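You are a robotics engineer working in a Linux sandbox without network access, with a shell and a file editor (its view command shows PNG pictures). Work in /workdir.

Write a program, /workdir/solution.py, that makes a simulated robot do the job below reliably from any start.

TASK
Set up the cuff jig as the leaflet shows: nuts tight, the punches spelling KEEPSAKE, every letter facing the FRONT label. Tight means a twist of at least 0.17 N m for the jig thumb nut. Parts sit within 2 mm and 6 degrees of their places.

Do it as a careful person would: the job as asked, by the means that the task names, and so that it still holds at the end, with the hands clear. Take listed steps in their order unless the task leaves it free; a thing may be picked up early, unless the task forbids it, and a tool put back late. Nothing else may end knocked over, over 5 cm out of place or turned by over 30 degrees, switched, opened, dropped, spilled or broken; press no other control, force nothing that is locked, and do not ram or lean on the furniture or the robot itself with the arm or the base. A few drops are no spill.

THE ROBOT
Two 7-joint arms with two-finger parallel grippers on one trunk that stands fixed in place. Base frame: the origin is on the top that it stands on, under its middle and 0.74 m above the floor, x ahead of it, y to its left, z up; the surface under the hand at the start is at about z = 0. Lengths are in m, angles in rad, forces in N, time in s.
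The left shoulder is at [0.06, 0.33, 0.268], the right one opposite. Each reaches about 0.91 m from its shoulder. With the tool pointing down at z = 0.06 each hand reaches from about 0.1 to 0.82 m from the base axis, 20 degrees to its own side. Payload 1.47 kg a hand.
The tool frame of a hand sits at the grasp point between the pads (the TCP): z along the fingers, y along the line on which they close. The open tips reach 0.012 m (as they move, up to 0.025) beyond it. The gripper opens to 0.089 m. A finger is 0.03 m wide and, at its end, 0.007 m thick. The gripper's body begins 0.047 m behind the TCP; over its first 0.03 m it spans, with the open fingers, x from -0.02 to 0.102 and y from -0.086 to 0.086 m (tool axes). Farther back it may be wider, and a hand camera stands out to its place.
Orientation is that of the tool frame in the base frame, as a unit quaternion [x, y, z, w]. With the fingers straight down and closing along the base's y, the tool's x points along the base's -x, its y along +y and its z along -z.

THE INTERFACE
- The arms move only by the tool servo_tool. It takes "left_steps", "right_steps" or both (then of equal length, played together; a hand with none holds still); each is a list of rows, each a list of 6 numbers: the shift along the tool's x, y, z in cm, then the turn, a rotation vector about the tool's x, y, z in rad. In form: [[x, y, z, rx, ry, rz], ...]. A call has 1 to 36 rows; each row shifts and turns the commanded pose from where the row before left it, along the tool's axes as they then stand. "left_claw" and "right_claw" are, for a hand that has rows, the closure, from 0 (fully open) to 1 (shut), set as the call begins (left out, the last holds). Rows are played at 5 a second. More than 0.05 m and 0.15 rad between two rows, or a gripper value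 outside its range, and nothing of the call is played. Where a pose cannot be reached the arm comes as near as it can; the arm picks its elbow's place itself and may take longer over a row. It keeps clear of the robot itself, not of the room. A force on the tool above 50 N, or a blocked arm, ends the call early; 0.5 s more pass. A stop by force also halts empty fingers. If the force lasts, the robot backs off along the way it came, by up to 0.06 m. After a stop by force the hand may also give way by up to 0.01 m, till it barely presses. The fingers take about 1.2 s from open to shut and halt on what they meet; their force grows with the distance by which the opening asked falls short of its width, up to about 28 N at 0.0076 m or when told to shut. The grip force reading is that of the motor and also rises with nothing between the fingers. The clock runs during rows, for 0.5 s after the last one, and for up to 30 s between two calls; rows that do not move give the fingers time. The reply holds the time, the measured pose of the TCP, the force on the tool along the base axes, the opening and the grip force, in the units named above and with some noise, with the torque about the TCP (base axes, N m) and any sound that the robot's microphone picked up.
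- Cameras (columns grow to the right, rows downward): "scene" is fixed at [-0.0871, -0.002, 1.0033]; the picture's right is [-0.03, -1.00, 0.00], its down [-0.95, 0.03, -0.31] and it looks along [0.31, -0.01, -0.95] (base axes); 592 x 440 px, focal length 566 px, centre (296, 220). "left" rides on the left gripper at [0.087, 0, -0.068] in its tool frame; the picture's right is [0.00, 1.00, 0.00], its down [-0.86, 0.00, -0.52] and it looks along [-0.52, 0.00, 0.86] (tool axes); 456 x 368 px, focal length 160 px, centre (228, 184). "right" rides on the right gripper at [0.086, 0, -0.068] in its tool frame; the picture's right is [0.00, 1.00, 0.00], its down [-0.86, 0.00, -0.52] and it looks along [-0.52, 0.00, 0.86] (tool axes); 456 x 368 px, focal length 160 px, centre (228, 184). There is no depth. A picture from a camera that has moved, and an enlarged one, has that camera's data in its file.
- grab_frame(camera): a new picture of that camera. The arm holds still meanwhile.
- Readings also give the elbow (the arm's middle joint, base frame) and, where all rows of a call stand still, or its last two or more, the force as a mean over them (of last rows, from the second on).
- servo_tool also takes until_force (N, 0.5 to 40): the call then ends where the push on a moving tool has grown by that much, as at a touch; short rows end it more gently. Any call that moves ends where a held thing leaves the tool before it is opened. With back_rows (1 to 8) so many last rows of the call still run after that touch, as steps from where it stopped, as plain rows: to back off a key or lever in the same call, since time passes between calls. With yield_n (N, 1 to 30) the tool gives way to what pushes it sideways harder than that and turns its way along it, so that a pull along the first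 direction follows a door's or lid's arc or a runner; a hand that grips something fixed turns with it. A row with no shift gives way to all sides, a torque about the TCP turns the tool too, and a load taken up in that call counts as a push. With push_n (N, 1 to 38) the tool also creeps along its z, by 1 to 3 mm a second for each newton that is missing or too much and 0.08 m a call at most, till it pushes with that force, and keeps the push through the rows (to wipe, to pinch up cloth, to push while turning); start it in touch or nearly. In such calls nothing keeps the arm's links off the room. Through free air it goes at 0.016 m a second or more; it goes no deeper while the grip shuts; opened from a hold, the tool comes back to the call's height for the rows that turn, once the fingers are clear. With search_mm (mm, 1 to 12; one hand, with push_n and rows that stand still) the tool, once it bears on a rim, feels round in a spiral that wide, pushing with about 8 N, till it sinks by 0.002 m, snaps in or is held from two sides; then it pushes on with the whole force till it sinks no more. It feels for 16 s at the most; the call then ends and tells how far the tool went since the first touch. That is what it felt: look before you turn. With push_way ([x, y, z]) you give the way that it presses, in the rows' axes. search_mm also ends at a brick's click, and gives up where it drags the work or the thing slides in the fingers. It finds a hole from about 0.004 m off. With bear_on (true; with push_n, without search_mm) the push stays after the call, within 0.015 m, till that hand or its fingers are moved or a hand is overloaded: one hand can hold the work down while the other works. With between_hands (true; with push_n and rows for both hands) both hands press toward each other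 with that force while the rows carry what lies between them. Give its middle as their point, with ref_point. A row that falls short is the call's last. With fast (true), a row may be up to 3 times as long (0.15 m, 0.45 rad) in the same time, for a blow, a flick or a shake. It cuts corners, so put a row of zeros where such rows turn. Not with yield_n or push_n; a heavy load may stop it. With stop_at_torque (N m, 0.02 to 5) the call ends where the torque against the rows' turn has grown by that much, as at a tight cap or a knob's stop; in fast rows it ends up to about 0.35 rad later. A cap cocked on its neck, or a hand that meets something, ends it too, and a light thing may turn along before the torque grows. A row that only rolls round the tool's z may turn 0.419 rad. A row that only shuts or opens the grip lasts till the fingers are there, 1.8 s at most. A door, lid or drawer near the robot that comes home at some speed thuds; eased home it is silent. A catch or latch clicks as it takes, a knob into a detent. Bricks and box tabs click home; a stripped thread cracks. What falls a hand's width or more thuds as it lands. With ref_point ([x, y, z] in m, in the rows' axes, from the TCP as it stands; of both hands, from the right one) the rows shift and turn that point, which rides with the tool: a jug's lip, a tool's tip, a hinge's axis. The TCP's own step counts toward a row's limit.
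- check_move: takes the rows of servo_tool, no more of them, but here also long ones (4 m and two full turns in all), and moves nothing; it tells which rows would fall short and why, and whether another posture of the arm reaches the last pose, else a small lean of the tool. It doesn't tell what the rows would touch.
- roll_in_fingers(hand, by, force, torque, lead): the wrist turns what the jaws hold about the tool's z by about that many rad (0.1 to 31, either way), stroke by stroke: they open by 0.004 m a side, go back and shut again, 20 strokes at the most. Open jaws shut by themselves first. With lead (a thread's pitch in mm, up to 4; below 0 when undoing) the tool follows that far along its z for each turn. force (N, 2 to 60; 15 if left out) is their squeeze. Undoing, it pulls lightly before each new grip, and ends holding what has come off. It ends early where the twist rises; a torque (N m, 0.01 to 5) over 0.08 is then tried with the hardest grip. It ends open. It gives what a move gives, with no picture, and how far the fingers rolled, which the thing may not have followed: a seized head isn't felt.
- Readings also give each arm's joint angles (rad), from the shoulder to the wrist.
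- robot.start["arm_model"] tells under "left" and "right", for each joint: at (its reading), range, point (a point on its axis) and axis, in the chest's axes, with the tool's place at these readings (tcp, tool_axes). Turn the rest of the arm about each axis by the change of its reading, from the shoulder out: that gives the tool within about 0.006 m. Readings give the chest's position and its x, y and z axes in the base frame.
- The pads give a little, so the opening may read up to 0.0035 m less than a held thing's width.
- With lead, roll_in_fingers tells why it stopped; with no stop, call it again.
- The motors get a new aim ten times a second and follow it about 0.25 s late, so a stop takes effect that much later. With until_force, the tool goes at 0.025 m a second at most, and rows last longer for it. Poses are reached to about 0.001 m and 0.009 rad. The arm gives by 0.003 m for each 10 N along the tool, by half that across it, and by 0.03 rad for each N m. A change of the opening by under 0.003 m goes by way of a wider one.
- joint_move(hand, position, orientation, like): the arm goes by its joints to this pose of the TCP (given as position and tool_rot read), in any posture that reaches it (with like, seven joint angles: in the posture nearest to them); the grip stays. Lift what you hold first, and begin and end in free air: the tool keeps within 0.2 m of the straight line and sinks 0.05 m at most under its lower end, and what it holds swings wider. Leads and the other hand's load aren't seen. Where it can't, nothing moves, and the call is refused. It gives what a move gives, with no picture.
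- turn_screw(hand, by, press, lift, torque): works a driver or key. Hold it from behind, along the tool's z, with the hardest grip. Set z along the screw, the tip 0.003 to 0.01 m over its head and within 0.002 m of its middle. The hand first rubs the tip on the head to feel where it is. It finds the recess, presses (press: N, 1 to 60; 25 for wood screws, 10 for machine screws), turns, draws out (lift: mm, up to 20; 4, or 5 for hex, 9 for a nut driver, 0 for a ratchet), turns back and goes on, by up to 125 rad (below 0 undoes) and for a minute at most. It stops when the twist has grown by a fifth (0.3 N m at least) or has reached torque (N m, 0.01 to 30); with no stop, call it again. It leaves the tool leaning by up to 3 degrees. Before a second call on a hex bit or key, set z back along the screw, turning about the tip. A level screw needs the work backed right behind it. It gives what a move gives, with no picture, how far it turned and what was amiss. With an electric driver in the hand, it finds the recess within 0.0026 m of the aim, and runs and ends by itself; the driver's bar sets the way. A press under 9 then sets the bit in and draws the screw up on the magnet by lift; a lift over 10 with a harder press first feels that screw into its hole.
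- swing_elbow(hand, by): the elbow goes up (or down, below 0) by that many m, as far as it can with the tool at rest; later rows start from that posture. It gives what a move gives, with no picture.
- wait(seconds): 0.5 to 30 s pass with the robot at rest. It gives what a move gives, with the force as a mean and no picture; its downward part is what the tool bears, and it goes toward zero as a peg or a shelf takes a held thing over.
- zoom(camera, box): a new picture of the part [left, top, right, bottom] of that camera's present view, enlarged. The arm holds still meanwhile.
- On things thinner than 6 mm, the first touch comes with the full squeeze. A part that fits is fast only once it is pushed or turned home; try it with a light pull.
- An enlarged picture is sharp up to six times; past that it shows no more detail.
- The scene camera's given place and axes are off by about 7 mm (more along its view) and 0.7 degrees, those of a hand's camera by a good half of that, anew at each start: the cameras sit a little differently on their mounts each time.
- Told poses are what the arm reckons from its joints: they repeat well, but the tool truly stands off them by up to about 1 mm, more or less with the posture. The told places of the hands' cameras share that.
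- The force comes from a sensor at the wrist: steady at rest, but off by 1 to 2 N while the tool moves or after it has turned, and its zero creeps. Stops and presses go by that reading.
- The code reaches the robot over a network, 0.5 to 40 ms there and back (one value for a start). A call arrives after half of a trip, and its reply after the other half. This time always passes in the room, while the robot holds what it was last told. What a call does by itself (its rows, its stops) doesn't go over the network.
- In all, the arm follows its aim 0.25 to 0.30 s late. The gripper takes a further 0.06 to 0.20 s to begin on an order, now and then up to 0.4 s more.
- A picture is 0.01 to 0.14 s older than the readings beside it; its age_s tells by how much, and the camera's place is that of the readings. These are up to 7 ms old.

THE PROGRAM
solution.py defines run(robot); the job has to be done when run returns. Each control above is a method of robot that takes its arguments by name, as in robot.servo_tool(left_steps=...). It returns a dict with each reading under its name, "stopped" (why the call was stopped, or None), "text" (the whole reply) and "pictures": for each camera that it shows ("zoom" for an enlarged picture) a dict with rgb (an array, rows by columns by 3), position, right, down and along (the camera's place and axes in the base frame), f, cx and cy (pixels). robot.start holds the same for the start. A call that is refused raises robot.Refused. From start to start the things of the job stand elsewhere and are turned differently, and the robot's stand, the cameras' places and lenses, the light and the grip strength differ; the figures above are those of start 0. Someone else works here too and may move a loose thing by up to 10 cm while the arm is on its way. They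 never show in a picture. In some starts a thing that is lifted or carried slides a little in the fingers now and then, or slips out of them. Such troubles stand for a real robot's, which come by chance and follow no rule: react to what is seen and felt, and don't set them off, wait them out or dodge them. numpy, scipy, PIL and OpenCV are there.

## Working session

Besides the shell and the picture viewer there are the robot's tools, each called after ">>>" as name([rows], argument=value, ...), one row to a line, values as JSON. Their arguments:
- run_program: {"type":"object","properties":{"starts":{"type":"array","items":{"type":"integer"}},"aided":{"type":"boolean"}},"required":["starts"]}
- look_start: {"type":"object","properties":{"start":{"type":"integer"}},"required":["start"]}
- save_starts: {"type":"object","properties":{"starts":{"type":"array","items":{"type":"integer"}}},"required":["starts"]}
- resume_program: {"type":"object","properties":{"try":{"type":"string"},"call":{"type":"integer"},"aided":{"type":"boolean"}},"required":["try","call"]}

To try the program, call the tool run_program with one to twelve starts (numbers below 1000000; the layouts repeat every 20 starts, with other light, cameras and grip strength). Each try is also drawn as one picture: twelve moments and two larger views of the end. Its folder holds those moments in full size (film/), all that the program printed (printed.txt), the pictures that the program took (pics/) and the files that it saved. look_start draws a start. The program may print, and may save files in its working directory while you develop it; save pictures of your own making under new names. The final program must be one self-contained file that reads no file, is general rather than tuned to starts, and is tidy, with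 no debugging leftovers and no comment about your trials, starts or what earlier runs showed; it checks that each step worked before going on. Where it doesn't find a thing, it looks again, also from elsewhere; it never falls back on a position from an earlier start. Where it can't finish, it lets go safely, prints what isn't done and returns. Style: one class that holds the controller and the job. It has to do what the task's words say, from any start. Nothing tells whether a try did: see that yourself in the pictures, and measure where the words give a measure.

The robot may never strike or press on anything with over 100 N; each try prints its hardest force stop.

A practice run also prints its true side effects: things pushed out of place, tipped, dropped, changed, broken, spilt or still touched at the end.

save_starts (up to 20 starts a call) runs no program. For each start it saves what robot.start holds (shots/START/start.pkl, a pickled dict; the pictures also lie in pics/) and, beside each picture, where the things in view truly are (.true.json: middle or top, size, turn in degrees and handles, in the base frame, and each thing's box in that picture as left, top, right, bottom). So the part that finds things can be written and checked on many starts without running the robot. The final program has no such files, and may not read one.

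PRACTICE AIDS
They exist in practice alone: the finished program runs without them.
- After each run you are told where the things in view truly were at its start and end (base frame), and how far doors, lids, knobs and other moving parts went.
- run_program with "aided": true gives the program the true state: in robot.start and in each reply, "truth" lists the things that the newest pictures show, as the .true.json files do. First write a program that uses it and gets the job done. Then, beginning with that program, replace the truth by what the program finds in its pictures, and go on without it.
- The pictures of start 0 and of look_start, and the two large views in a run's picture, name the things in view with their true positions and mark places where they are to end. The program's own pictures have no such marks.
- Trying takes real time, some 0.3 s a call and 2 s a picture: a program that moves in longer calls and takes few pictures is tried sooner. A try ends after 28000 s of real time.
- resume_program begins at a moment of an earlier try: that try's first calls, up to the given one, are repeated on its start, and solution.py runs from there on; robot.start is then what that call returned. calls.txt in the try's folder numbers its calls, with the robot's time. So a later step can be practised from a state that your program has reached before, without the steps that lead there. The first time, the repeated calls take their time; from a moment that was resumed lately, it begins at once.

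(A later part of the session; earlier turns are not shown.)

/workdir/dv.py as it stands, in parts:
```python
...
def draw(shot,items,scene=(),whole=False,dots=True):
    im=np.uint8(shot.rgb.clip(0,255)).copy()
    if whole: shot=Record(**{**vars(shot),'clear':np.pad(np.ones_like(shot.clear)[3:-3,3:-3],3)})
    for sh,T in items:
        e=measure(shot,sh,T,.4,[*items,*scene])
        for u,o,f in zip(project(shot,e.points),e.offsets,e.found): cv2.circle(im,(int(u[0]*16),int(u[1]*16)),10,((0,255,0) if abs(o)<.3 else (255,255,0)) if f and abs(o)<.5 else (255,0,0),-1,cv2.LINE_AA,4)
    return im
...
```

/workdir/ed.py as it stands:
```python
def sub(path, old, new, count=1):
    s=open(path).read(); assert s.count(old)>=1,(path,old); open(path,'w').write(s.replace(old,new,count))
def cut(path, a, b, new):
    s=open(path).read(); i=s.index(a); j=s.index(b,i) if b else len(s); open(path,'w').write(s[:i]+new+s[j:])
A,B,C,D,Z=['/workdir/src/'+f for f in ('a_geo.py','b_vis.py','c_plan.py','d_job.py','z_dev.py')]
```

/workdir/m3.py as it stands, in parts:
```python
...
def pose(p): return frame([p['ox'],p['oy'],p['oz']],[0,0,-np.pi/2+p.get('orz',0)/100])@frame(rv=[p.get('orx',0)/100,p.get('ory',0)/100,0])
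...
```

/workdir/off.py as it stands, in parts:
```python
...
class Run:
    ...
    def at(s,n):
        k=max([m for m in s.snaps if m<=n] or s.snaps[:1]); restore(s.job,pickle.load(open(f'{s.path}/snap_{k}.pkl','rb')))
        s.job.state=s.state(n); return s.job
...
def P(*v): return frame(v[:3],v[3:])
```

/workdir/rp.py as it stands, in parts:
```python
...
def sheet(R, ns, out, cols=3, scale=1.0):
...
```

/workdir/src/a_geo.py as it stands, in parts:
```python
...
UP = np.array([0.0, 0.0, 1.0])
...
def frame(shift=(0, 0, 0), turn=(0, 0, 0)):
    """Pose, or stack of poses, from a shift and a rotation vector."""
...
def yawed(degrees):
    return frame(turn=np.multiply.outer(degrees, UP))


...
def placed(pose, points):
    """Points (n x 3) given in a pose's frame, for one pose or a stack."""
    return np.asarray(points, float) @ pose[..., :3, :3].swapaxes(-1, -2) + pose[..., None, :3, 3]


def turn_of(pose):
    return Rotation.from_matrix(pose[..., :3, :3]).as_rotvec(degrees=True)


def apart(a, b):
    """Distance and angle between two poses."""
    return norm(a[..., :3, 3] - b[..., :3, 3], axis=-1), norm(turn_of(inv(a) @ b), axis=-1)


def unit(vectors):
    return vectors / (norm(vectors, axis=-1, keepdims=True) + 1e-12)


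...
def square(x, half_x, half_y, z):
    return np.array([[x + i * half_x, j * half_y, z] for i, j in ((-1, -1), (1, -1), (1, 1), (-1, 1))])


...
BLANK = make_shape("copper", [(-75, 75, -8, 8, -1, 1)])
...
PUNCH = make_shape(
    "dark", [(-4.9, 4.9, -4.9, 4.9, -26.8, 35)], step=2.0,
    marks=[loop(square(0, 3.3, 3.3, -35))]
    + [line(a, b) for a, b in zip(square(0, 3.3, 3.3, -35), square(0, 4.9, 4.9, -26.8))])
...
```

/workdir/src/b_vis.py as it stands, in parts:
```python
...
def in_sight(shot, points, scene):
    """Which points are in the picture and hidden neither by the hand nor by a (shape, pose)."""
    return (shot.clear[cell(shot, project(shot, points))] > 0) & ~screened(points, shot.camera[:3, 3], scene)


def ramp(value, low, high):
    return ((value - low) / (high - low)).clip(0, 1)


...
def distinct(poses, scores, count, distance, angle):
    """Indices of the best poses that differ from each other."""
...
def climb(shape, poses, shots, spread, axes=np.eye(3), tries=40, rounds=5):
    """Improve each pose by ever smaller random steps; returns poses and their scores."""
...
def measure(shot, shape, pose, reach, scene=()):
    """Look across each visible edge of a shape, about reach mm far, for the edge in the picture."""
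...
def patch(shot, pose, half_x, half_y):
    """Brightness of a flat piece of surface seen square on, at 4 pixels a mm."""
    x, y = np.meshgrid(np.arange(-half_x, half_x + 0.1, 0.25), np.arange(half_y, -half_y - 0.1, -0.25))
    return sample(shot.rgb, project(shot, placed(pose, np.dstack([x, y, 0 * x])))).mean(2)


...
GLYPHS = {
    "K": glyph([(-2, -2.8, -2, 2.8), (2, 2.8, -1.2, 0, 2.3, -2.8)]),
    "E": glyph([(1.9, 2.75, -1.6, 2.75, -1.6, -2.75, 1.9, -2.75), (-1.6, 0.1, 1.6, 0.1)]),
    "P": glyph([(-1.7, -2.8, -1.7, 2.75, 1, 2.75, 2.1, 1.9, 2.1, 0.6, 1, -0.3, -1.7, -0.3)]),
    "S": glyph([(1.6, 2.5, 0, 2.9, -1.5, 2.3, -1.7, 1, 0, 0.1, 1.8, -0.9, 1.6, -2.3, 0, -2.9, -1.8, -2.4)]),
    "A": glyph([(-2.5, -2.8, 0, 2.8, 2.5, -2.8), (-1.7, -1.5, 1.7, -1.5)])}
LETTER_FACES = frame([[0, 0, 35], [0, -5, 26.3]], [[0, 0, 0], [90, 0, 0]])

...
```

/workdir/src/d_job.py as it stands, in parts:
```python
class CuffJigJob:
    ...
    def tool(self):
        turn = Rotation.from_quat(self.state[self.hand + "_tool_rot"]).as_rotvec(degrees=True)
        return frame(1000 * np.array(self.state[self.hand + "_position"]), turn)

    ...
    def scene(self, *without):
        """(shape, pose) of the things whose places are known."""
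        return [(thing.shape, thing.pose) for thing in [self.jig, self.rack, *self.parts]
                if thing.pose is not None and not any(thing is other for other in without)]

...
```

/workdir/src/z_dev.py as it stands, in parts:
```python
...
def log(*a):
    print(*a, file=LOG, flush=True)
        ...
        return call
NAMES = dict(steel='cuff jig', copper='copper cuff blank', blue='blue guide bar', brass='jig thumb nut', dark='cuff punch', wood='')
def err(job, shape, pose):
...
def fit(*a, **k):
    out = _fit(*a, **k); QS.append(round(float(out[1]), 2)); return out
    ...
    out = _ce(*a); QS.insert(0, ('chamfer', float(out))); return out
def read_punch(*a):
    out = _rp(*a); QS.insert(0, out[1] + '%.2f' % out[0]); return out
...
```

View /workdir/v/a.png

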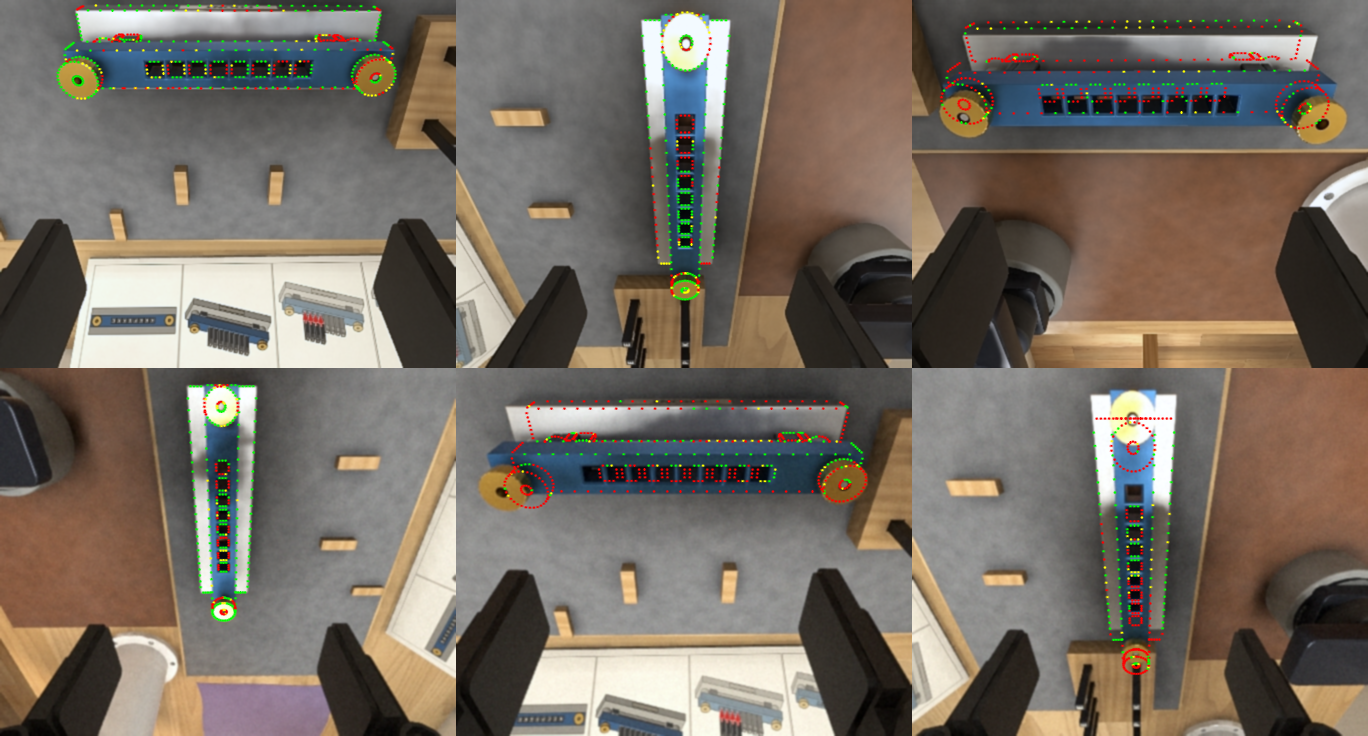

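```bash
cd /workdir && cp -r src src_v2 && cat > e1.py <<'E'
from ed import *
cut(B,'def read_punch',None,'''def lettering(pose, shots, scene=()):
    """For each letter, the evidence that it is on a punch's head and on its -y side, and its best match."""
    evidence, best = np.zeros((2, len(GLYPHS)))
    for shot, face in product(shots, pose @ LETTER_FACES):
        facing = unit(shot.camera[:3, 3] - face[:3, 3]) @ face[:3, 2]
        if facing > 0.2 and in_sight(shot, placed(face, square(0, 3, 3, 0)), scene).all():
            seen = patch(shot, face, 5.25, 5.25)
            match = np.array([cv2.matchTemplate(seen, g, cv2.TM_CCOEFF_NORMED).max() for g in GLYPHS.values()])
            match *= ramp(seen[6:-6, 6:-6].std(), 1.5, 4)
            evidence, best = evidence + (match - 0.5).clip(0), np.maximum(best, match)
    return dict(zip(GLYPHS, zip(evidence, best)))


def read_punch(pose, shots, scene=()):
    """A punch's letter, or None if in doubt, and its pose turned so that the lettered side is its -y."""
    readings = [(*found, letter, turned) for turned in pose @ yawed(np.arange(4) * 90)
                for letter, found in lettering(turned, shots, scene).items()]
    (evidence, match, letter, turned), rival = sorted(readings, key=lambda reading: -reading[0])[:2]
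    return letter if match > 0.7 and evidence > rival[0] + 0.12 else None, turned


def grip_evidence(part, pose, shots, scene):
    """How well the features that would move with a slide in the fingers agree with a held part's pose."""
    evidence = 25 * lettering(pose, shots, scene)[part.letter][0] if part.letter else 0
    for shot in shots:
        edges = measure(shot, part.shape, pose, 0.4, scene)
        telling = norm(edges.normals @ shot.tool[:3, :3:2], axis=1)
        evidence += (telling * (telling > 0.25)) @ ((edges.found & (abs(edges.offsets) < 0.5)) - 0.4)
    return evidence


''')
E
python3 e1.py && cat > t1.py <<'E'
exec(open('off.py').read())
for run in sorted(glob.glob('runs/013_*')):
    r=Run(run); L=open(run+'/log.txt').read().split('\n')
    i=[k for k,l in enumerate(L) if 'read_rack' in l][0]
    ns=[int(l.split()[1]) for l in L[i-7:i] if l.endswith('zoom')][-3:]
    j=r.at(0); shots=[r.shot(n) for n in ns]; out=[]
    for p in j.punches:
        readings = [(*found, letter, turned) for turned in p.pose @ yawed(np.arange(4) * 90) for letter, found in lettering(turned, shots, j.scene(p)).items()]
        a,b=sorted(readings,key=lambda r:-r[0])[:2]
        out.append('%s%4.0f %.2f %.2f|%s %.2f'%(a[2],turn_of(a[3])[2],a[1],a[0],b[2],a[0]-b[0]))
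    print(run[9:],ns,' ; '.join(out))
E
python3 t1.py
```

```text
start0 [29, 31, 33] K -91 0.96 1.68|K 1.01 ; E -91 0.93 1.48|P 0.64 ; E -90 0.94 1.54|P 0.66 ; P -92 0.98 1.64|A 0.79 ; S -88 0.91 1.32|S 0.15 ; A -87 0.95 1.72|P 1.10 ; K -90 0.96 1.74|K 1.08 ; E -89 0.93 1.52|P 0.61
start1 [29, 31, 33] K -91 0.96 1.69|K 1.03 ; E -91 0.93 1.50|P 0.64 ; E -88 0.92 1.46|P 0.56 ; P -91 0.97 1.63|A 0.79 ; S -89 0.90 1.27|S 0.12 ; A -93 0.95 1.69|P 1.02 ; K -89 0.94 1.70|K 1.05 ; E -89 0.94 1.49|P 0.62
start10 [29, 31, 33] K -91 0.95 1.69|K 0.97 ; E -92 0.94 1.54|P 0.62 ; E -91 0.95 1.58|P 0.65 ; P -92 0.98 1.67|A 0.76 ; S -89 0.92 1.35|S 0.16 ; A -88 0.96 1.74|P 1.04 ; K -90 0.96 1.74|K 1.00 ; E -89 0.95 1.50|P 0.60
start12 [29, 31, 33] K -90 0.96 1.69|K 0.90 ; E -92 0.94 1.58|S 0.63 ; E -92 0.94 1.56|P 0.62 ; P -91 0.98 1.68|A 0.72 ; S -88 0.92 1.41|S 0.19 ; A -88 0.96 1.77|P 0.99 ; K -89 0.96 1.76|K 0.97 ; E -90 0.95 1.55|P 0.58
start15 [29, 31, 33] K -91 0.96 1.67|K 0.89 ; E -91 0.95 1.54|P 0.59 ; E -89 0.94 1.55|P 0.59 ; P -91 0.98 1.66|A 0.68 ; S -88 0.92 1.38|S 0.17 ; A -92 0.96 1.74|P 0.92 ; K -89 0.96 1.74|K 0.94 ; E -90 0.95 1.53|P 0.57
start17 [29, 31, 33] K -91 0.96 1.70|K 1.02 ; E -90 0.93 1.50|P 0.64 ; E -90 0.93 1.52|P 0.62 ; P -92 0.97 1.65|A 0.82 ; S -89 0.92 1.31|S 0.14 ; A -87 0.95 1.73|P 1.11 ; K -90 0.96 1.73|K 1.08 ; E -90 0.94 1.47|P 0.64
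start3 [29, 31, 33] K -92 0.95 1.70|K 0.98 ; E -91 0.95 1.56|P 0.65 ; E -89 0.94 1.55|P 0.62 ; P -91 0.97 1.68|A 0.76 ; S -88 0.92 1.35|S 0.17 ; A -86 0.95 1.72|P 1.05 ; K -89 0.96 1.75|K 1.01 ; E -89 0.95 1.56|P 0.61
start5 [29, 31, 33] K -91 0.95 1.67|K 1.04 ; E -90 0.93 1.42|P 0.61 ; E -90 0.92 1.48|P 0.63 ; P -91 0.96 1.58|A 0.79 ; S -89 0.89 1.24|S 0.12 ; A -88 0.94 1.69|P 1.07 ; K -89 0.93 1.66|K 1.04 ; E -89 0.93 1.48|P 0.61
```

```bash
cd /workdir && cat > t1.py <<'E'
exec(open('off.py').read())
rows=[]
for run in ['runs/013_start5','runs/013_start12','runs/013_start1']:
    r=Run(run); j=r.at(0); shots=[r.shot(n) for n in (29,31,33)]
    p=j.punches[4]; row=[]
    for turned in p.pose @ yawed([0,180]):
        o=[]
        for shot, (k,face) in product(shots, enumerate(turned @ LETTER_FACES)):
            facing = unit(shot.camera[:3, 3] - face[:3, 3]) @ face[:3, 2]
            if facing>0.1:
                seen = patch(shot, face, 5.25, 5.25)
                o.append('%s f%.2f v%d m%.2f'%('HS'[k],facing,in_sight(shot, placed(face, square(0, 3, 3, 0)), j.scene(p)).all(),cv2.matchTemplate(seen, GLYPHS['S'], cv2.TM_CCOEFF_NORMED).max()))
                row.append(cv2.resize(seen/seen.max(),(129,129)))
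        print(o)
    row=(row+[0*row[0]]*10)[:9]+[cv2.resize(np.pad(GLYPHS['S']/255,4),(129,129))]; rows+=row
sheet('v/a.png',rows,10)
E
python3 t1.py
```

```text
['H f0.82 v1 m0.89', 'H f0.98 v1 m0.85', 'H f0.79 v1 m0.88']
['H f0.82 v1 m0.89', 'H f0.98 v1 m0.87', 'H f0.79 v1 m0.89', 'S f0.50 v1 m0.59']
['H f0.79 v1 m0.90', 'H f0.99 v1 m0.91', 'H f0.78 v1 m0.91']
['H f0.79 v1 m0.90', 'H f0.99 v1 m0.91', 'H f0.78 v1 m0.92', 'S f0.54 v1 m0.67']
['H f0.82 v1 m0.90', 'H f0.99 v1 m0.87', 'H f0.80 v1 m0.89']
['H f0.82 v1 m0.90', 'H f0.99 v1 m0.88', 'H f0.80 v1 m0.90', 'S f0.49 v1 m0.59']
```

View /workdir/v/a.png

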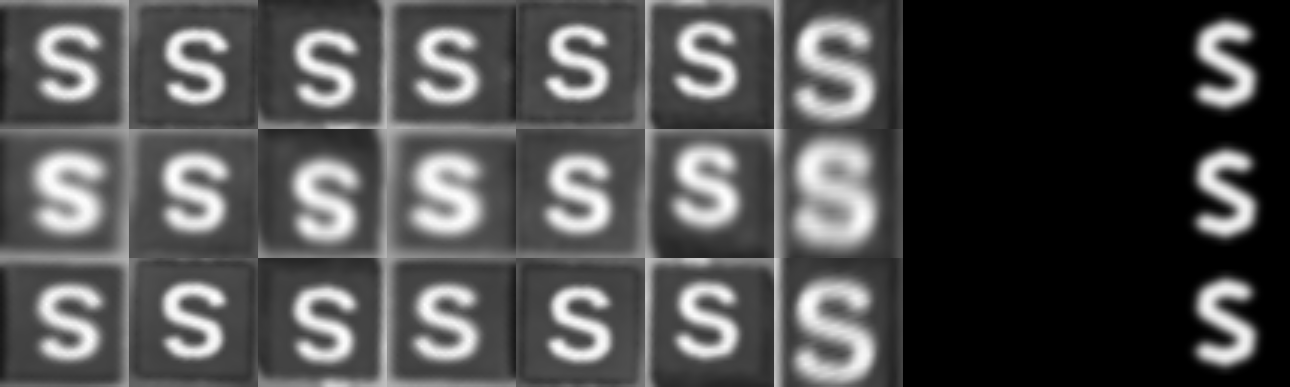

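```bash
cd /workdir && cat > t1.py <<'E'
exec(open('off.py').read())
data=[]
for run in ['runs/013_start5','runs/013_start12','runs/013_start1']:
    r=Run(run); j=r.at(0); shots=[r.shot(n) for n in (29,31,33)]
    for p in j.punches:
        pose=p.pose if turn_of(p.pose)[2]<0 else p.pose@yawed(180)
        data.append((p.letter,pose,shots,j.scene(p)))
for sc in (1.1,1.2,1.25,1.3,1.35):
  for z in (25.5,26.3):
    o=[];w=[]
    for l,pose,shots,scene in data:
        face=pose@frame([0,-5,z],[90,0,0])@np.diag([sc,sc,1,1])
        for shot in shots:
            if unit(shot.camera[:3, 3] - face[:3, 3]) @ face[:3, 2]>0.2 and in_sight(shot, placed(face, square(0, 3, 3, 0)), scene).all():
                m=cv2.matchTemplate(patch(shot, face, 5.25, 5.25), GLYPHS[l], cv2.TM_CCOEFF_NORMED); o.append(m.max()); w.append(np.unravel_index(m.argmax(),m.shape))
    print(sc,z,len(o),np.mean(o).round(3),np.min(o).round(3),np.mean(w,0))
E
python3 t1.py
```

```text
1.1 25.5 24 0.862 0.783 [2.96 3.25]
1.1 26.3 24 0.862 0.781 [5.83 3.25]
1.2 25.5 24 0.857 0.699 [3.12 3.54]
1.2 26.3 24 0.857 0.699 [5.92 3.54]
1.25 25.5 24 0.818 0.618 [3.17 3.67]
1.25 26.3 24 0.817 0.617 [5.96 3.62]
1.3 25.5 24 0.763 0.536 [3.21 3.79]
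1.3 26.3 24 0.762 0.534 [5.83 3.79]
1.35 25.5 24 0.7 0.457 [3.38 4.  ]
1.35 26.3 24 0.7 0.456 [5.71 3.96]
```

```bash
cd /workdir && cat > e1.py <<'E'
from ed import *
sub(B,'LETTER_FACES = frame([[0, 0, 35], [0, -5, 26.3]], [[0, 0, 0], [90, 0, 0]])','LETTER_FACES = np.array([frame([0, 0, 35]), frame([0, -5, 25.8], [90, 0, 0]) @ np.diag([1.15, 1.15, 1, 1])])')
cut(B,'def grip_evidence',None,'''def fit_held(part, expected, shots, scene):
    """The pose of a part in the fingers, where it may have slid down or, less likely, pivoted.

    The camera lies in the plane of the pads, so only letters and edges across that plane tell.
    """
    axes = shots[0].tool[:3, :3]
    down = unit(axes[2, 1] * axes[:, 1] - UP)

    def merit(pose):
        evidence = 20 * lettering(pose, shots, scene)[part.letter][0] if part.letter else 0
        for shot in shots:
            edges = measure(shot, part.shape, pose, 0.4, scene)
            telling = norm(edges.normals @ axes[:, ::2], axis=1) > 0.3
            evidence += np.sum((edges.found & (abs(edges.offsets) < 0.5))[telling] - 0.4)
        shift = pose[:3, 3] - expected[:3, 3]
        drop = max(shift @ down, 0)
        return evidence - 0.1 * drop - 0.7 * (norm(shift - drop * down) + apart(pose, expected)[1])

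    others, scores = climb(part.shape, np.array([expected] * 24), shots, np.array([6, 0, 6, 0, 8, 0]), axes)
    guesses = [*frame(np.outer(range(0, 25, 2), down)) @ expected, *others[distinct(others, scores, 4, 1.5, 3)]]
    leeway = (0.7, 0.1, 0.7, 0.1, 1, 0.2)
    return max((fit([(part.shape, np.eye(4))], guess, shots, leeway, axes, scene, 1)[0] for guess in guesses), key=merit)


''')
E
python3 e1.py && cat > t2.py <<'E'
exec(open('off.py').read())
NAMES = dict(copper='copper cuff blank', blue='blue guide bar', brass='jig thumb nut', dark='cuff punch')
def cases(run):
    L=open(run+'/log.txt').read().split('\n'); zs=[]; k=0
    for l in L:
        if l.startswith('>> mount'): n0=int(l.split()[-1]); name=l[9:l.index(' call')]; k=0
        if l.startswith('   plan ') and 'grasp' in l: g=P(*np.array(re.findall(r'\[([^]]*)\]',l)[0].split(','),float))
        if l.endswith('zoom'): zs.append(int(l.split()[1]))
        elif l.startswith('     .'): zs=[]
        if l.startswith('   sight'):
            k+=1
            if k<=2: yield n0,name,g,list(zs)
rng=np.random.default_rng(1)
for run in sys.argv[2:]:
    run='runs/'+run; r=Run(run)
    for n0,name,g,zs in cases(run):
        if sys.argv[1] not in name: continue
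        j=r.at(n0); part=[p for p in j.parts if p.name==name][0]; shots=[r.shot(n) for n in zs]
        exp=shots[0].tool@inv(g); axes=shots[0].tool[:3,:3]; down = unit(axes[2, 1] * axes[:, 1] - UP)
        c=[np.array(t['centre'])*1000 for s in shots for t in s.truth if t['name']==NAMES[part.shape.colour]]
        c=min(c,key=lambda c:norm(c-exp[:3,3])) if c else exp[:3,3]*np.nan
        o=[]; t=time.time()
        for s in (0,rng.uniform(2,14)):
            pose=fit_held(part,frame(-s*down)@exp,shots,j.scene(part))
            o.append('s%4.1f %s r%4.1f'%(s,((pose[:3,3]-c)@axes)[::2].round(1),turn_of(pose@inv(exp))@axes[:,1]))
        print(run[9:],name[:9],zs[0],'true',((c-exp[:3,3])@axes)[::2].round(1),'|',' | '.join(o),'%.1fs'%((time.time()-t)/2))
E
python3 t2.py punch 013_start5 013_start12 | head -44
```

```text
start5 punch 1 ( 335 true [-0.6 -0. ] | s 0.0 [-1.2  1.3] r 0.4 | s 8.1 [ 0.4 -0.2] r 0.2 0.5s
start5 punch 1 ( 338 true [-0.7  0.1] | s 0.0 [ 0.3 -0.4] r-0.3 | s13.4 [-0.5  0.4] r 0.1 0.7s
start5 punch 2 ( 355 true [ 0.2 -0.4] | s 0.0 [-0.5  0.2] r-0.3 | s 3.7 [ 0.  -0.9] r-0.9 0.5s
start5 punch 2 ( 357 true [ 0.3 -0.1] | s 0.0 [-0.7  0. ] r-0.9 | s13.4 [-0.9  0.4] r-0.9 0.7s
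start5 punch 3 ( 372 true [0.4 0. ] | s 0.0 [-0.7 -0.1] r-0.3 | s 5.7 [-0.8 -0. ] r-0.3 0.4s
start5 punch 3 ( 375 true [ 0.6 -0.4] | s 0.0 [-0.9  0.3] r-0.3 | s 7.1 [-1.3  0.8] r-0.1 0.4s
start5 punch 4 ( 390 true [-0. -0.] | s 0.0 [0. 0.] r 0.1 | s11.9 [0.  0.1] r 0.1 0.4s
start5 punch 4 ( 393 true [0.5 0.4] | s 0.0 [-0.5 -0.4] r 0.0 | s 6.9 [-0.8  0.3] r 0.5 0.4s
start5 punch 4 ( 449 true [-1.4 -2.8] | s 0.0 [1.1 2.6] r 0.1 | s 8.6 [1.4 0.1] r 0.6 0.9s
start5 punch 4 ( 451 true [-1.8 -2.6] | s 0.0 [-5.2  5.3] r 2.3 | s 2.3 [-5.3  5.6] r 2.1 0.6s
start12 punch 1 ( 346 true [-0.5  0.4] | s 0.0 [0.1 1.2] r 0.1 | s11.0 [-0.3  1.8] r 0.3 0.6s
start12 punch 1 ( 349 true [-0.  1.] | s 0.0 [-0.4  0.6] r 0.1 | s 8.5 [-0.2  0.4] r 0.0 0.5s
start12 punch 2 ( 367 true [0.1 0. ] | s 0.0 [-0.2  0.1] r-0.1 | s 6.0 [-0.2  0.1] r-0.1 0.7s
start12 punch 2 ( 369 true [ 0.2 -0.2] | s 0.0 [-0.3  0.4] r-0.1 | s11.5 [-0.5  0.7] r 0.1 0.6s
start12 punch 3 ( 385 true [-0.3 -0.1] | s 0.0 [-0.   0.1] r-0.6 | s 5.6 [-0.2  0.2] r-0.5 0.6s
start12 punch 3 ( 387 true [ 0.3 -0.4] | s 0.0 [-0.6  0.4] r-0.4 | s 7.4 [-0.8  0.6] r-0.3 0.5s
start12 punch 4 ( 402 true [-0.5 -0. ] | s 0.0 [0.4 0.1] r 0.0 | s 3.6 [0.2 0.3] r 0.1 0.6s
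start12 punch 4 ( 404 true [-0.3 -0.5] | s 0.0 [0.3 0.5] r 0.2 | s 6.8 [-0.2  1.1] r 0.5 0.4s
start12 punch 5 ( 422 true [ 0. -1.] | s 0.0 [-0.6  0.6] r-0.3 | s 4.4 [-0.4  0.4] r-0.4 0.5s
start12 punch 5 ( 424 true [ 0.2 -1.8] | s 0.0 [-0.7  1.4] r-0.2 | s 5.1 [-1.1  1.8] r 0.0 0.6s
start12 punch 6 ( 439 true [-1.4  1.3] | s 0.0 [0.8 0.5] r-0.3 | s11.0 [-2.4  3.4] r 1.2 0.6s
start12 punch 6 ( 441 true [-0.8  1.8] | s 0.0 [ 0.1 -0.1] r-0.5 | s 5.4 [-0.1  0.2] r-0.4 0.6s
```

```bash
cd /workdir && sed -n '684,712p' runs/013_start5/log.txt | grep -v -E "joint|settle" | cut -c1-170 | sed -E 's/ +/ /g; s/\{.head.*//' ; cat > t1.py <<'E'
exec(open('t2.py').read().split('rng=')[0])
ims=[]
for run,want in (('runs/013_start5',(449,451,335)),('runs/013_start12',(439,346,424))):
  r=Run(run)
  for n0,name,g,zs in cases(run):
    if zs[0] not in want: continue
    j=r.at(n0); part=[p for p in j.parts if p.name==name][0]; shots=[r.shot(n) for n in zs]
    exp=shots[0].tool@inv(g); pose=fit_held(part,exp,shots,j.scene(part))
    for q in (exp,pose): print(zs,lettering(q,shots,j.scene(part))[part.letter])
    s=shots[0]; d=[draw(s,[(PUNCH,q)],j.scene(part)) for q in (exp,pose)]
    ims+= [np.uint8(255*(x[:,128:328]/255.)**0.6) for x in d]
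sheet('v/a.png',ims,6)
E
python3 t1.py
```

```text
>> mount punch 4 (P) call 436
 plan punch 4 (P) -> ('grasp', array([ 10. , -0. , 39.8, -180. , 0. , 0. ]), 'guide bar', array([-7., 0., 20., 0., 0., 0.])) cpu 0.5
 . 437 servo r t 983.8 [182.7 128.6 142.6 179.9 17.1 -0.4] w 19.2 F [0.1, 0.0, 0.0] 
 . 439 servo r t 989.2 [189.6 129.1 142. 0.3 0.3 0.5] w 19.2 F [-1.2, -0.4, -0.1] 
 . 440 servo r t 990.2 [189. 129.6 117.3 0.3 0.3 0.5] w 19.2 F [-1.2, -0.4, -0.3] 
 . 441 zoom
 track punch 4 (P) -> [ 199.5 129.7 45.1 -2.3 -0.3 -179.7] [0.9] ERR [-1.5 0.7 -1.9] tilt 0/1.5 cpu 0.0
 . 442 servo r t 991.0 [191.4 129.1 109.2 0.3 1.9 -0.1] w 19.2 F [-1.2, -0.6, -0.3] 
 . 443 servo r t 991.7 [190.1 129.6 109.4 0.3 1.4 -0.2] w 19.2 F [-1.0, -0.3, -0.4] 
 . 444 servo r t 993.6 [189.7 129.9 84.6 0.3 1.4 -0.3] w 19.2 F [0.1, 0.0, 0.0] 
 . 445 servo r t 995.6 [189.7 129.9 84.6 -0.2 1.5 -0.3] w 10.1 F [0.3, 0.1, 0.1] 
 pick punch 4 (P) -> True cpu 0.1
 . 446 servo r t 996.7 [191. 129.5 112.9 -0.2 1.5 -0.3] w 10.1 F [0.0, 0.2, -0.8] 
 . 447 servo r t 1004.5 [205.5 -33.1 191.2 144.6 -0. 0.3] w 10.1 F [1.3, 0.8, -0.3] 
 . 448 servo r t 1007.2 [201.1 -72.8 150. 90.4 -0.1 -0.1] w 10.1 F [1.0, 0.5, 0.3] 
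 carry punch 4 (P) -> None cpu 0.0
 . 449 zoom
 track guide bar -> [200.7 -69.4 51.7 -0.2 -0.2 -90.1] [0.8] ERR [ 0.7 -0.4 -0.3] tilt 0/0.3 cpu 0.0
 sight punch 4 (P) -> [200.7 -62.3 71.7 -0.2 -0.2 -90.1] slid [-0.1 0. -0. 0. 0.1 0. ] ERR [ 0.1 -1.7 -2.2] tilt 2/0.1 cpu 0.2
 . 450 servo r t 1008.2 [200.1 -71.8 140.1 90. 0.5 -0. ] w 10.1 F [1.0, 0.5, -0.2] 
 . 451 zoom
 track guide bar -> [200.2 -70.3 51.7 -0.2 -0.2 -90. ] [0.9] ERR [ 0.2 -1.3 -0.3] tilt 0/0.3 cpu 0.0
 sight punch 4 (P) -> [200.2 -63.2 71.6 -0.2 -0.2 -90. ] slid [-6.3 -0. 5.7 -0. 6.9 -0. ] ERR [ 0.1 4.2 -8. ] tilt 1/7.4 cpu 0.2
 . 452 servo r t 1009.4 [200.5 -84.9 142.8 90.1 -6.8 -0.2] w 10.1 F [0.9, 0.5, 0.1] 
 . 453 zoom
[335] (np.float64(0.19048190116882324), np.float64(0.6904819011688232))
[335] (np.float64(0.23403531312942505), np.float64(0.734035313129425))
[449] (np.float64(0.0), np.float64(0.2661110460758209))
[449] (np.float64(0.0), np.float64(0.2777036428451538))
[451] (np.float64(0.0), np.float64(0.25160637497901917))
[451] (np.float64(0.398262083530426), np.float64(0.898262083530426))
[346] (np.float64(0.3634287714958191), np.float64(0.8634287714958191))
[346] (np.float64(0.5981090068817139), np.float64(0.8704324960708618))
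[424] (np.float64(0.12415409088134766), np.float64(0.6241540908813477))
[424] (np.float64(0.25894176959991455), np.float64(0.7589417695999146))
[439] (np.float64(0.0), np.float64(0.05304321274161339))
[439] (np.float64(0.11521971225738525), np.float64(0.6152197122573853))
```

View /workdir/v/a.png

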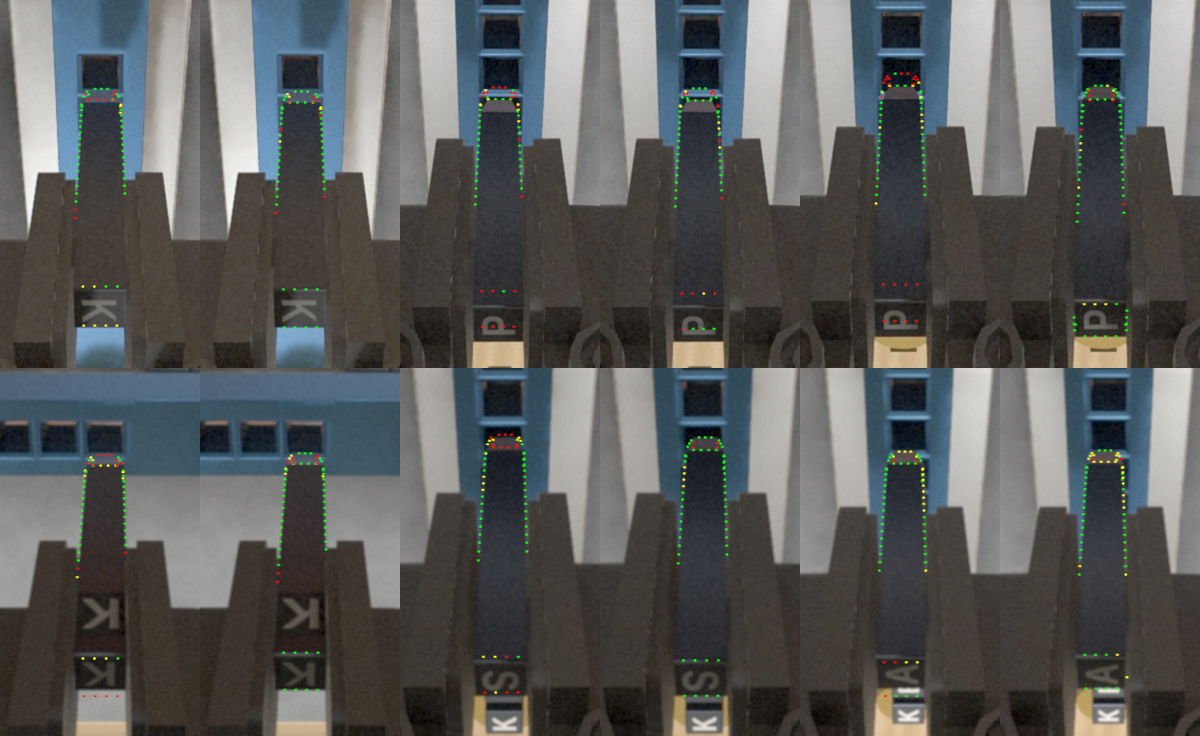

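```bash
cd /workdir && sed -i 's/np.outer(range(0, 25, 2), down)/np.outer(range(-4, 25, 2), down)/' src/b_vis.py && (python3 t2.py blank 013_start12 013_start17 013_start0 013_start15; python3 t2.py bar 013_start5 013_start3 013_start15;  python3 t2.py nut 013_start12 013_start1 013_start17; python3 t2.py 'punch 4' 013_start5) | cut -c1-130
```

```text
start12 blank 83 true [-0.4 -0.9] | s 0.0 [-0.2  1.8] r-1.0 | s 8.1 [-0.3 -0.6] r 0.4 0.8s
start12 blank 88 true [-1.1 -0.4] | s 0.0 [ 0.6 -3.4] r-0.3 | s13.4 [ 0.5 -2.8] r-0.6 0.8s
start17 blank 76 true [ 0.4 -1.5] | s 0.0 [-0.9  0.9] r-0.9 | s 3.7 [-0.8  0. ] r-0.5 0.7s
start17 blank 79 true [ 0.1 -1.4] | s 0.0 [-0.7  0.9] r-0.8 | s13.4 [-0.6  0.5] r-0.7 0.8s
start0 blank 78 true [-0.4 -1.3] | s 0.0 [-0.2  0.7] r-0.4 | s 5.7 [-0.1 -0. ] r-0.1 0.8s
start0 blank 81 true [-0.6 -1.1] | s 0.0 [0.  0.5] r-0.4 | s 7.1 [ 0.1 -0.3] r-0.1 0.8s
start15 blank 76 true [-0.  -2.5] | s 0.0 [-0.7  2. ] r-0.4 | s11.9 [-0.5  0.9] r 0.1 0.8s
start15 blank 79 true [-0.  -2.5] | s 0.0 [-0.8  2.1] r-0.5 | s 6.9 [-0.9  2.6] r-0.7 0.7s
start5 guide bar 119 true [-0.4 -0.3] | s 0.0 [0.2 0.1] r-0.4 | s 8.1 [0.2 0.1] r-0.4 1.3s
start5 guide bar 122 true [-0.3 -0.4] | s 0.0 [0.  0.2] r-0.5 | s13.4 [ 0.1 -0. ] r-0.4 1.3s
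start5 guide bar 485 true [-0.4  7.3] | s 0.0 [ 1.9 -1.6] r-0.6 | s 3.7 [  0.7 -15. ] r-0.4 1.2s
start3 guide bar 113 true [-0.6  0.6] | s 0.0 [0.2 0.5] r 0.4 | s13.4 [0.2 0.6] r 0.4 1.3s
start3 guide bar 116 true [-0.4  0.7] | s 0.0 [0.  0.4] r 0.3 | s 5.7 [-0.   0.5] r 0.4 1.2s
start3 guide bar 170 true [0.7 0.3] | s 0.0 [-0.6 -0.1] r 0.2 | s 7.1 [-0.6 -0.1] r 0.2 1.3s
start3 guide bar 173 true [0.8 0.9] | s 0.0 [-0.8 -0.6] r 0.2 | s11.9 [-0.7 -0.2] r-0.1 1.3s
start3 guide bar 208 true [ 1.3 -0.7] | s 0.0 [-1.1  1.1] r 0.6 | s 6.9 [-1.1  1.1] r 0.6 1.3s
start3 guide bar 211 true [ 1.  -0.6] | s 0.0 [-0.7  0.8] r 0.5 | s 8.6 [-0.7  0.2] r 0.6 1.3s
start3 guide bar 244 true [ 0.  -0.9] | s 0.0 [-0.1  0.9] r 0.4 | s 2.3 [0.  0.7] r 0.3 1.3s
start3 guide bar 247 true [-0.1 -0.7] | s 0.0 [0.  0.6] r 0.4 | s11.0 [0.4 0.1] r 0.2 1.3s
start3 guide bar 282 true [-0.5  0.4] | s 0.0 [-0.4  0.9] r 0.4 | s 8.5 [ 0.4 -0.5] r 0.1 1.3s
start3 guide bar 285 true [0.3 0.6] | s 0.0 [-0.5 -0.3] r-0.0 | s 6.0 [-0.5 -0.3] r 0.0 1.2s
start3 guide bar 321 true [ 0.9 -0.5] | s 0.0 [-0.2  1.6] r-0.5 | s11.5 [-0.2  1.7] r-0.5 1.3s
start3 guide bar 324 true [0.5 0. ] | s 0.0 [0.2 1.2] r-0.5 | s 5.6 [0.2 1.3] r-0.5 1.1s
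start15 guide bar 106 true [ 0.6 -1.7] | s 0.0 [0.3 1.4] r-0.5 | s 7.4 [0.2 1.6] r-0.0 1.1s
start15 guide bar 109 true [ 0.9 -1. ] | s 0.0 [-0.1  0.9] r-0.0 | s 3.6 [-0.   0.6] r-0.3 1.2s
start12 left nut 205 true [-0.7 -1.6] | s 0.0 [0.  1.2] r 0.3 | s 8.1 [0.1 1.1] r 0.4 0.6s
start12 left nut 208 true [-0.2 -1.2] | s 0.0 [-0.5  0.7] r 0.4 | s13.4 [-0.7  1. ] r 0.2 0.4s
start12 right nut 250 true [-0.4 -2.2] | s 0.0 [-0.6  1.4] r 0.4 | s 3.7 [0.  0.3] r 0.3 0.5s
start12 right nut 252 true [-1.  -1.7] | s 0.0 [0.  0.8] r 0.2 | s13.4 [0.5 0.1] r 0.3 0.5s
start1 left nut 152 true [-0.3  0.9] | s 0.0 [-1.  0.] r 0.5 | s 5.7 [-0.8 -0.1] r 0.4 0.5s
start1 left nut 154 true [0.2 0.3] | s 0.0 [-1.6  0.6] r 0.4 | s 7.1 [-1.7  0.7] r 0.3 0.5s
start1 right nut 181 true [0.4 0.7] | s 0.0 [-0.3 -0.5] r 0.6 | s11.9 [-0.3 -0.5] r 0.6 0.5s
start1 right nut 183 true [0.1 0.1] | s 0.0 [-0.1  0.1] r 0.6 | s 6.9 [-0.4  0.6] r 0.6 0.6s
start17 left nut 144 true [-0.1 -1.2] | s 0.0 [-0.4  0.7] r 0.3 | s 8.6 [-0.8  1.2] r 0.3 0.6s
start17 left nut 146 true [-0.4 -1.8] | s 0.0 [-0.7  1.9] r 0.7 | s 2.3 [0.4 0.9] r 1.6 0.5s
start17 right nut 170 true [-0.6 -0.4] | s 0.0 [0.5 0.1] r 1.0 | s11.0 [ 0.7 -0.2] r 0.4 0.5s
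start17 right nut 172 true [-0.  -0.2] | s 0.0 [-0.5  0.3] r 1.2 | s 8.5 [-0.2 -0.1] r 0.5 0.5s
start5 punch 4 ( 390 true [-0. -0.] | s 0.0 [0. 0.] r 0.1 | s 8.1 [ 0.1 -0.1] r 0.0 0.5s
start5 punch 4 ( 393 true [0.5 0.4] | s 0.0 [-0.5 -0.4] r 0.0 | s13.4 [-0.7 -0. ] r 0.3 0.5s
start5 punch 4 ( 449 true [-1.4 -2.8] | s 0.0 [1.1 2.6] r 0.1 | s 3.7 [ 1.2 -0.9] r-0.5 0.5s
start5 punch 4 ( 451 true [-1.8 -2.6] | s 0.0 [-5.2  5.3] r 2.3 | s13.4 [ 1.  -1.1] r-1.2 0.5s
```

```bash
cd /workdir && cat > t1.py <<'E'
exec(open('t2.py').read().split('rng=')[0])
import inspect
src=open('src/b_vis.py').read(); src=src[src.index('def fit_held'):]
exec(src.replace("        return evidence - 0.1","        print('   ',(shift@axes)[::2],round(apart(pose,expected)[1],1),round(evidence,1),lettering(pose, shots, scene).get(part.letter,(0,0))[1].__round__(2)) if evidence>TH else 0\n        return evidence - 0.1"))
for run,want,TH in (('runs/013_start5',(449,451),0),('runs/013_start12',(88,),-3)):
  r=Run(run)
  for n0,name,g,zs in cases(run):
    if zs[0] not in want: continue
    j=r.at(n0); part=[p for p in j.parts if p.name==name][0]; shots=[r.shot(n) for n in zs]
    exp=shots[0].tool@inv(g); print(zs); pose=fit_held(part,exp,shots,j.scene(part))
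sheet('v/a.png',[draw(s,[(BLANK,q)],j.scene(part)) for q in (exp,pose) for s in shots],2)
E
python3 t1.py
```

```text
[449]
    [-0.12 -3.89] 0.5 5.0 0.82
    [ 0.25 -1.77] 0.3 2.6 0.28
    [-0.27 -0.25] 0.1 5.6 0.28
    [-0.29  1.81] 0.0 0.6 0.46
    [0.16 4.13] 0.3 1.6 0.0
    [-0.51  5.58] 0.1 1.6 0.0
    [-4.9   4.84] 9.1 6.6 0.47
    [-3.42  3.35] 8.1 7.2 0.53
    [-7.11  6.48] 8.6 5.6 0.41
    [0.82 6.7 ] 22.3 2.4 0.09
[451]
    [-0.56 -4.12] 1.3 14.5 0.79
    [ 0.42 -1.73] 0.5 1.6 0.25
    [-0.26 -0.26] 0.3 0.6 0.25
    [-5.61  4.42] 6.7 6.4 0.59
    [-6.74  5.61] 7.3 5.8 0.5
    [-6.98  2.72] 2.3 20.6 0.9
    [-1.48  4.39] 21.3 6.4 0.5
[88, 89]
    [-0.55 -3.75] 0.3 9.6 0
    [-0.8  -1.82] 1.3 5.6 0
    [-0.3   0.05] 0.4 -0.4 0
    [-0.01  1.62] 0.2 3.2 0
    [0.42 3.4 ] 0.7 3.6 0
    [0.97 5.32] 0.8 -0.4 0
    [2.32 7.42] 0.1 -0.4 0
    [2.7  9.38] 0.1 -2.2 0
    [ 3.44 11.49] 0.0 -0.2 0
    [ 4.12 13.42] 0.1 1.8 0
    [ 4.83 15.22] 0.1 1.8 0
    [ 5.36 17.15] 0.0 0.6 0
    [ 5.94 19.08] 0.0 0.0 0
    [ 6.54 21.01] 0.0 0.0 0
    [ 7.13 22.92] 0.0 0.0 0
    [-1.17  0.16] 2.5 6.6 0
    [-6.89  2.67] 1.3 -0.4 0
    [ 9.89 -0.83] 0.2 4.0 0
```

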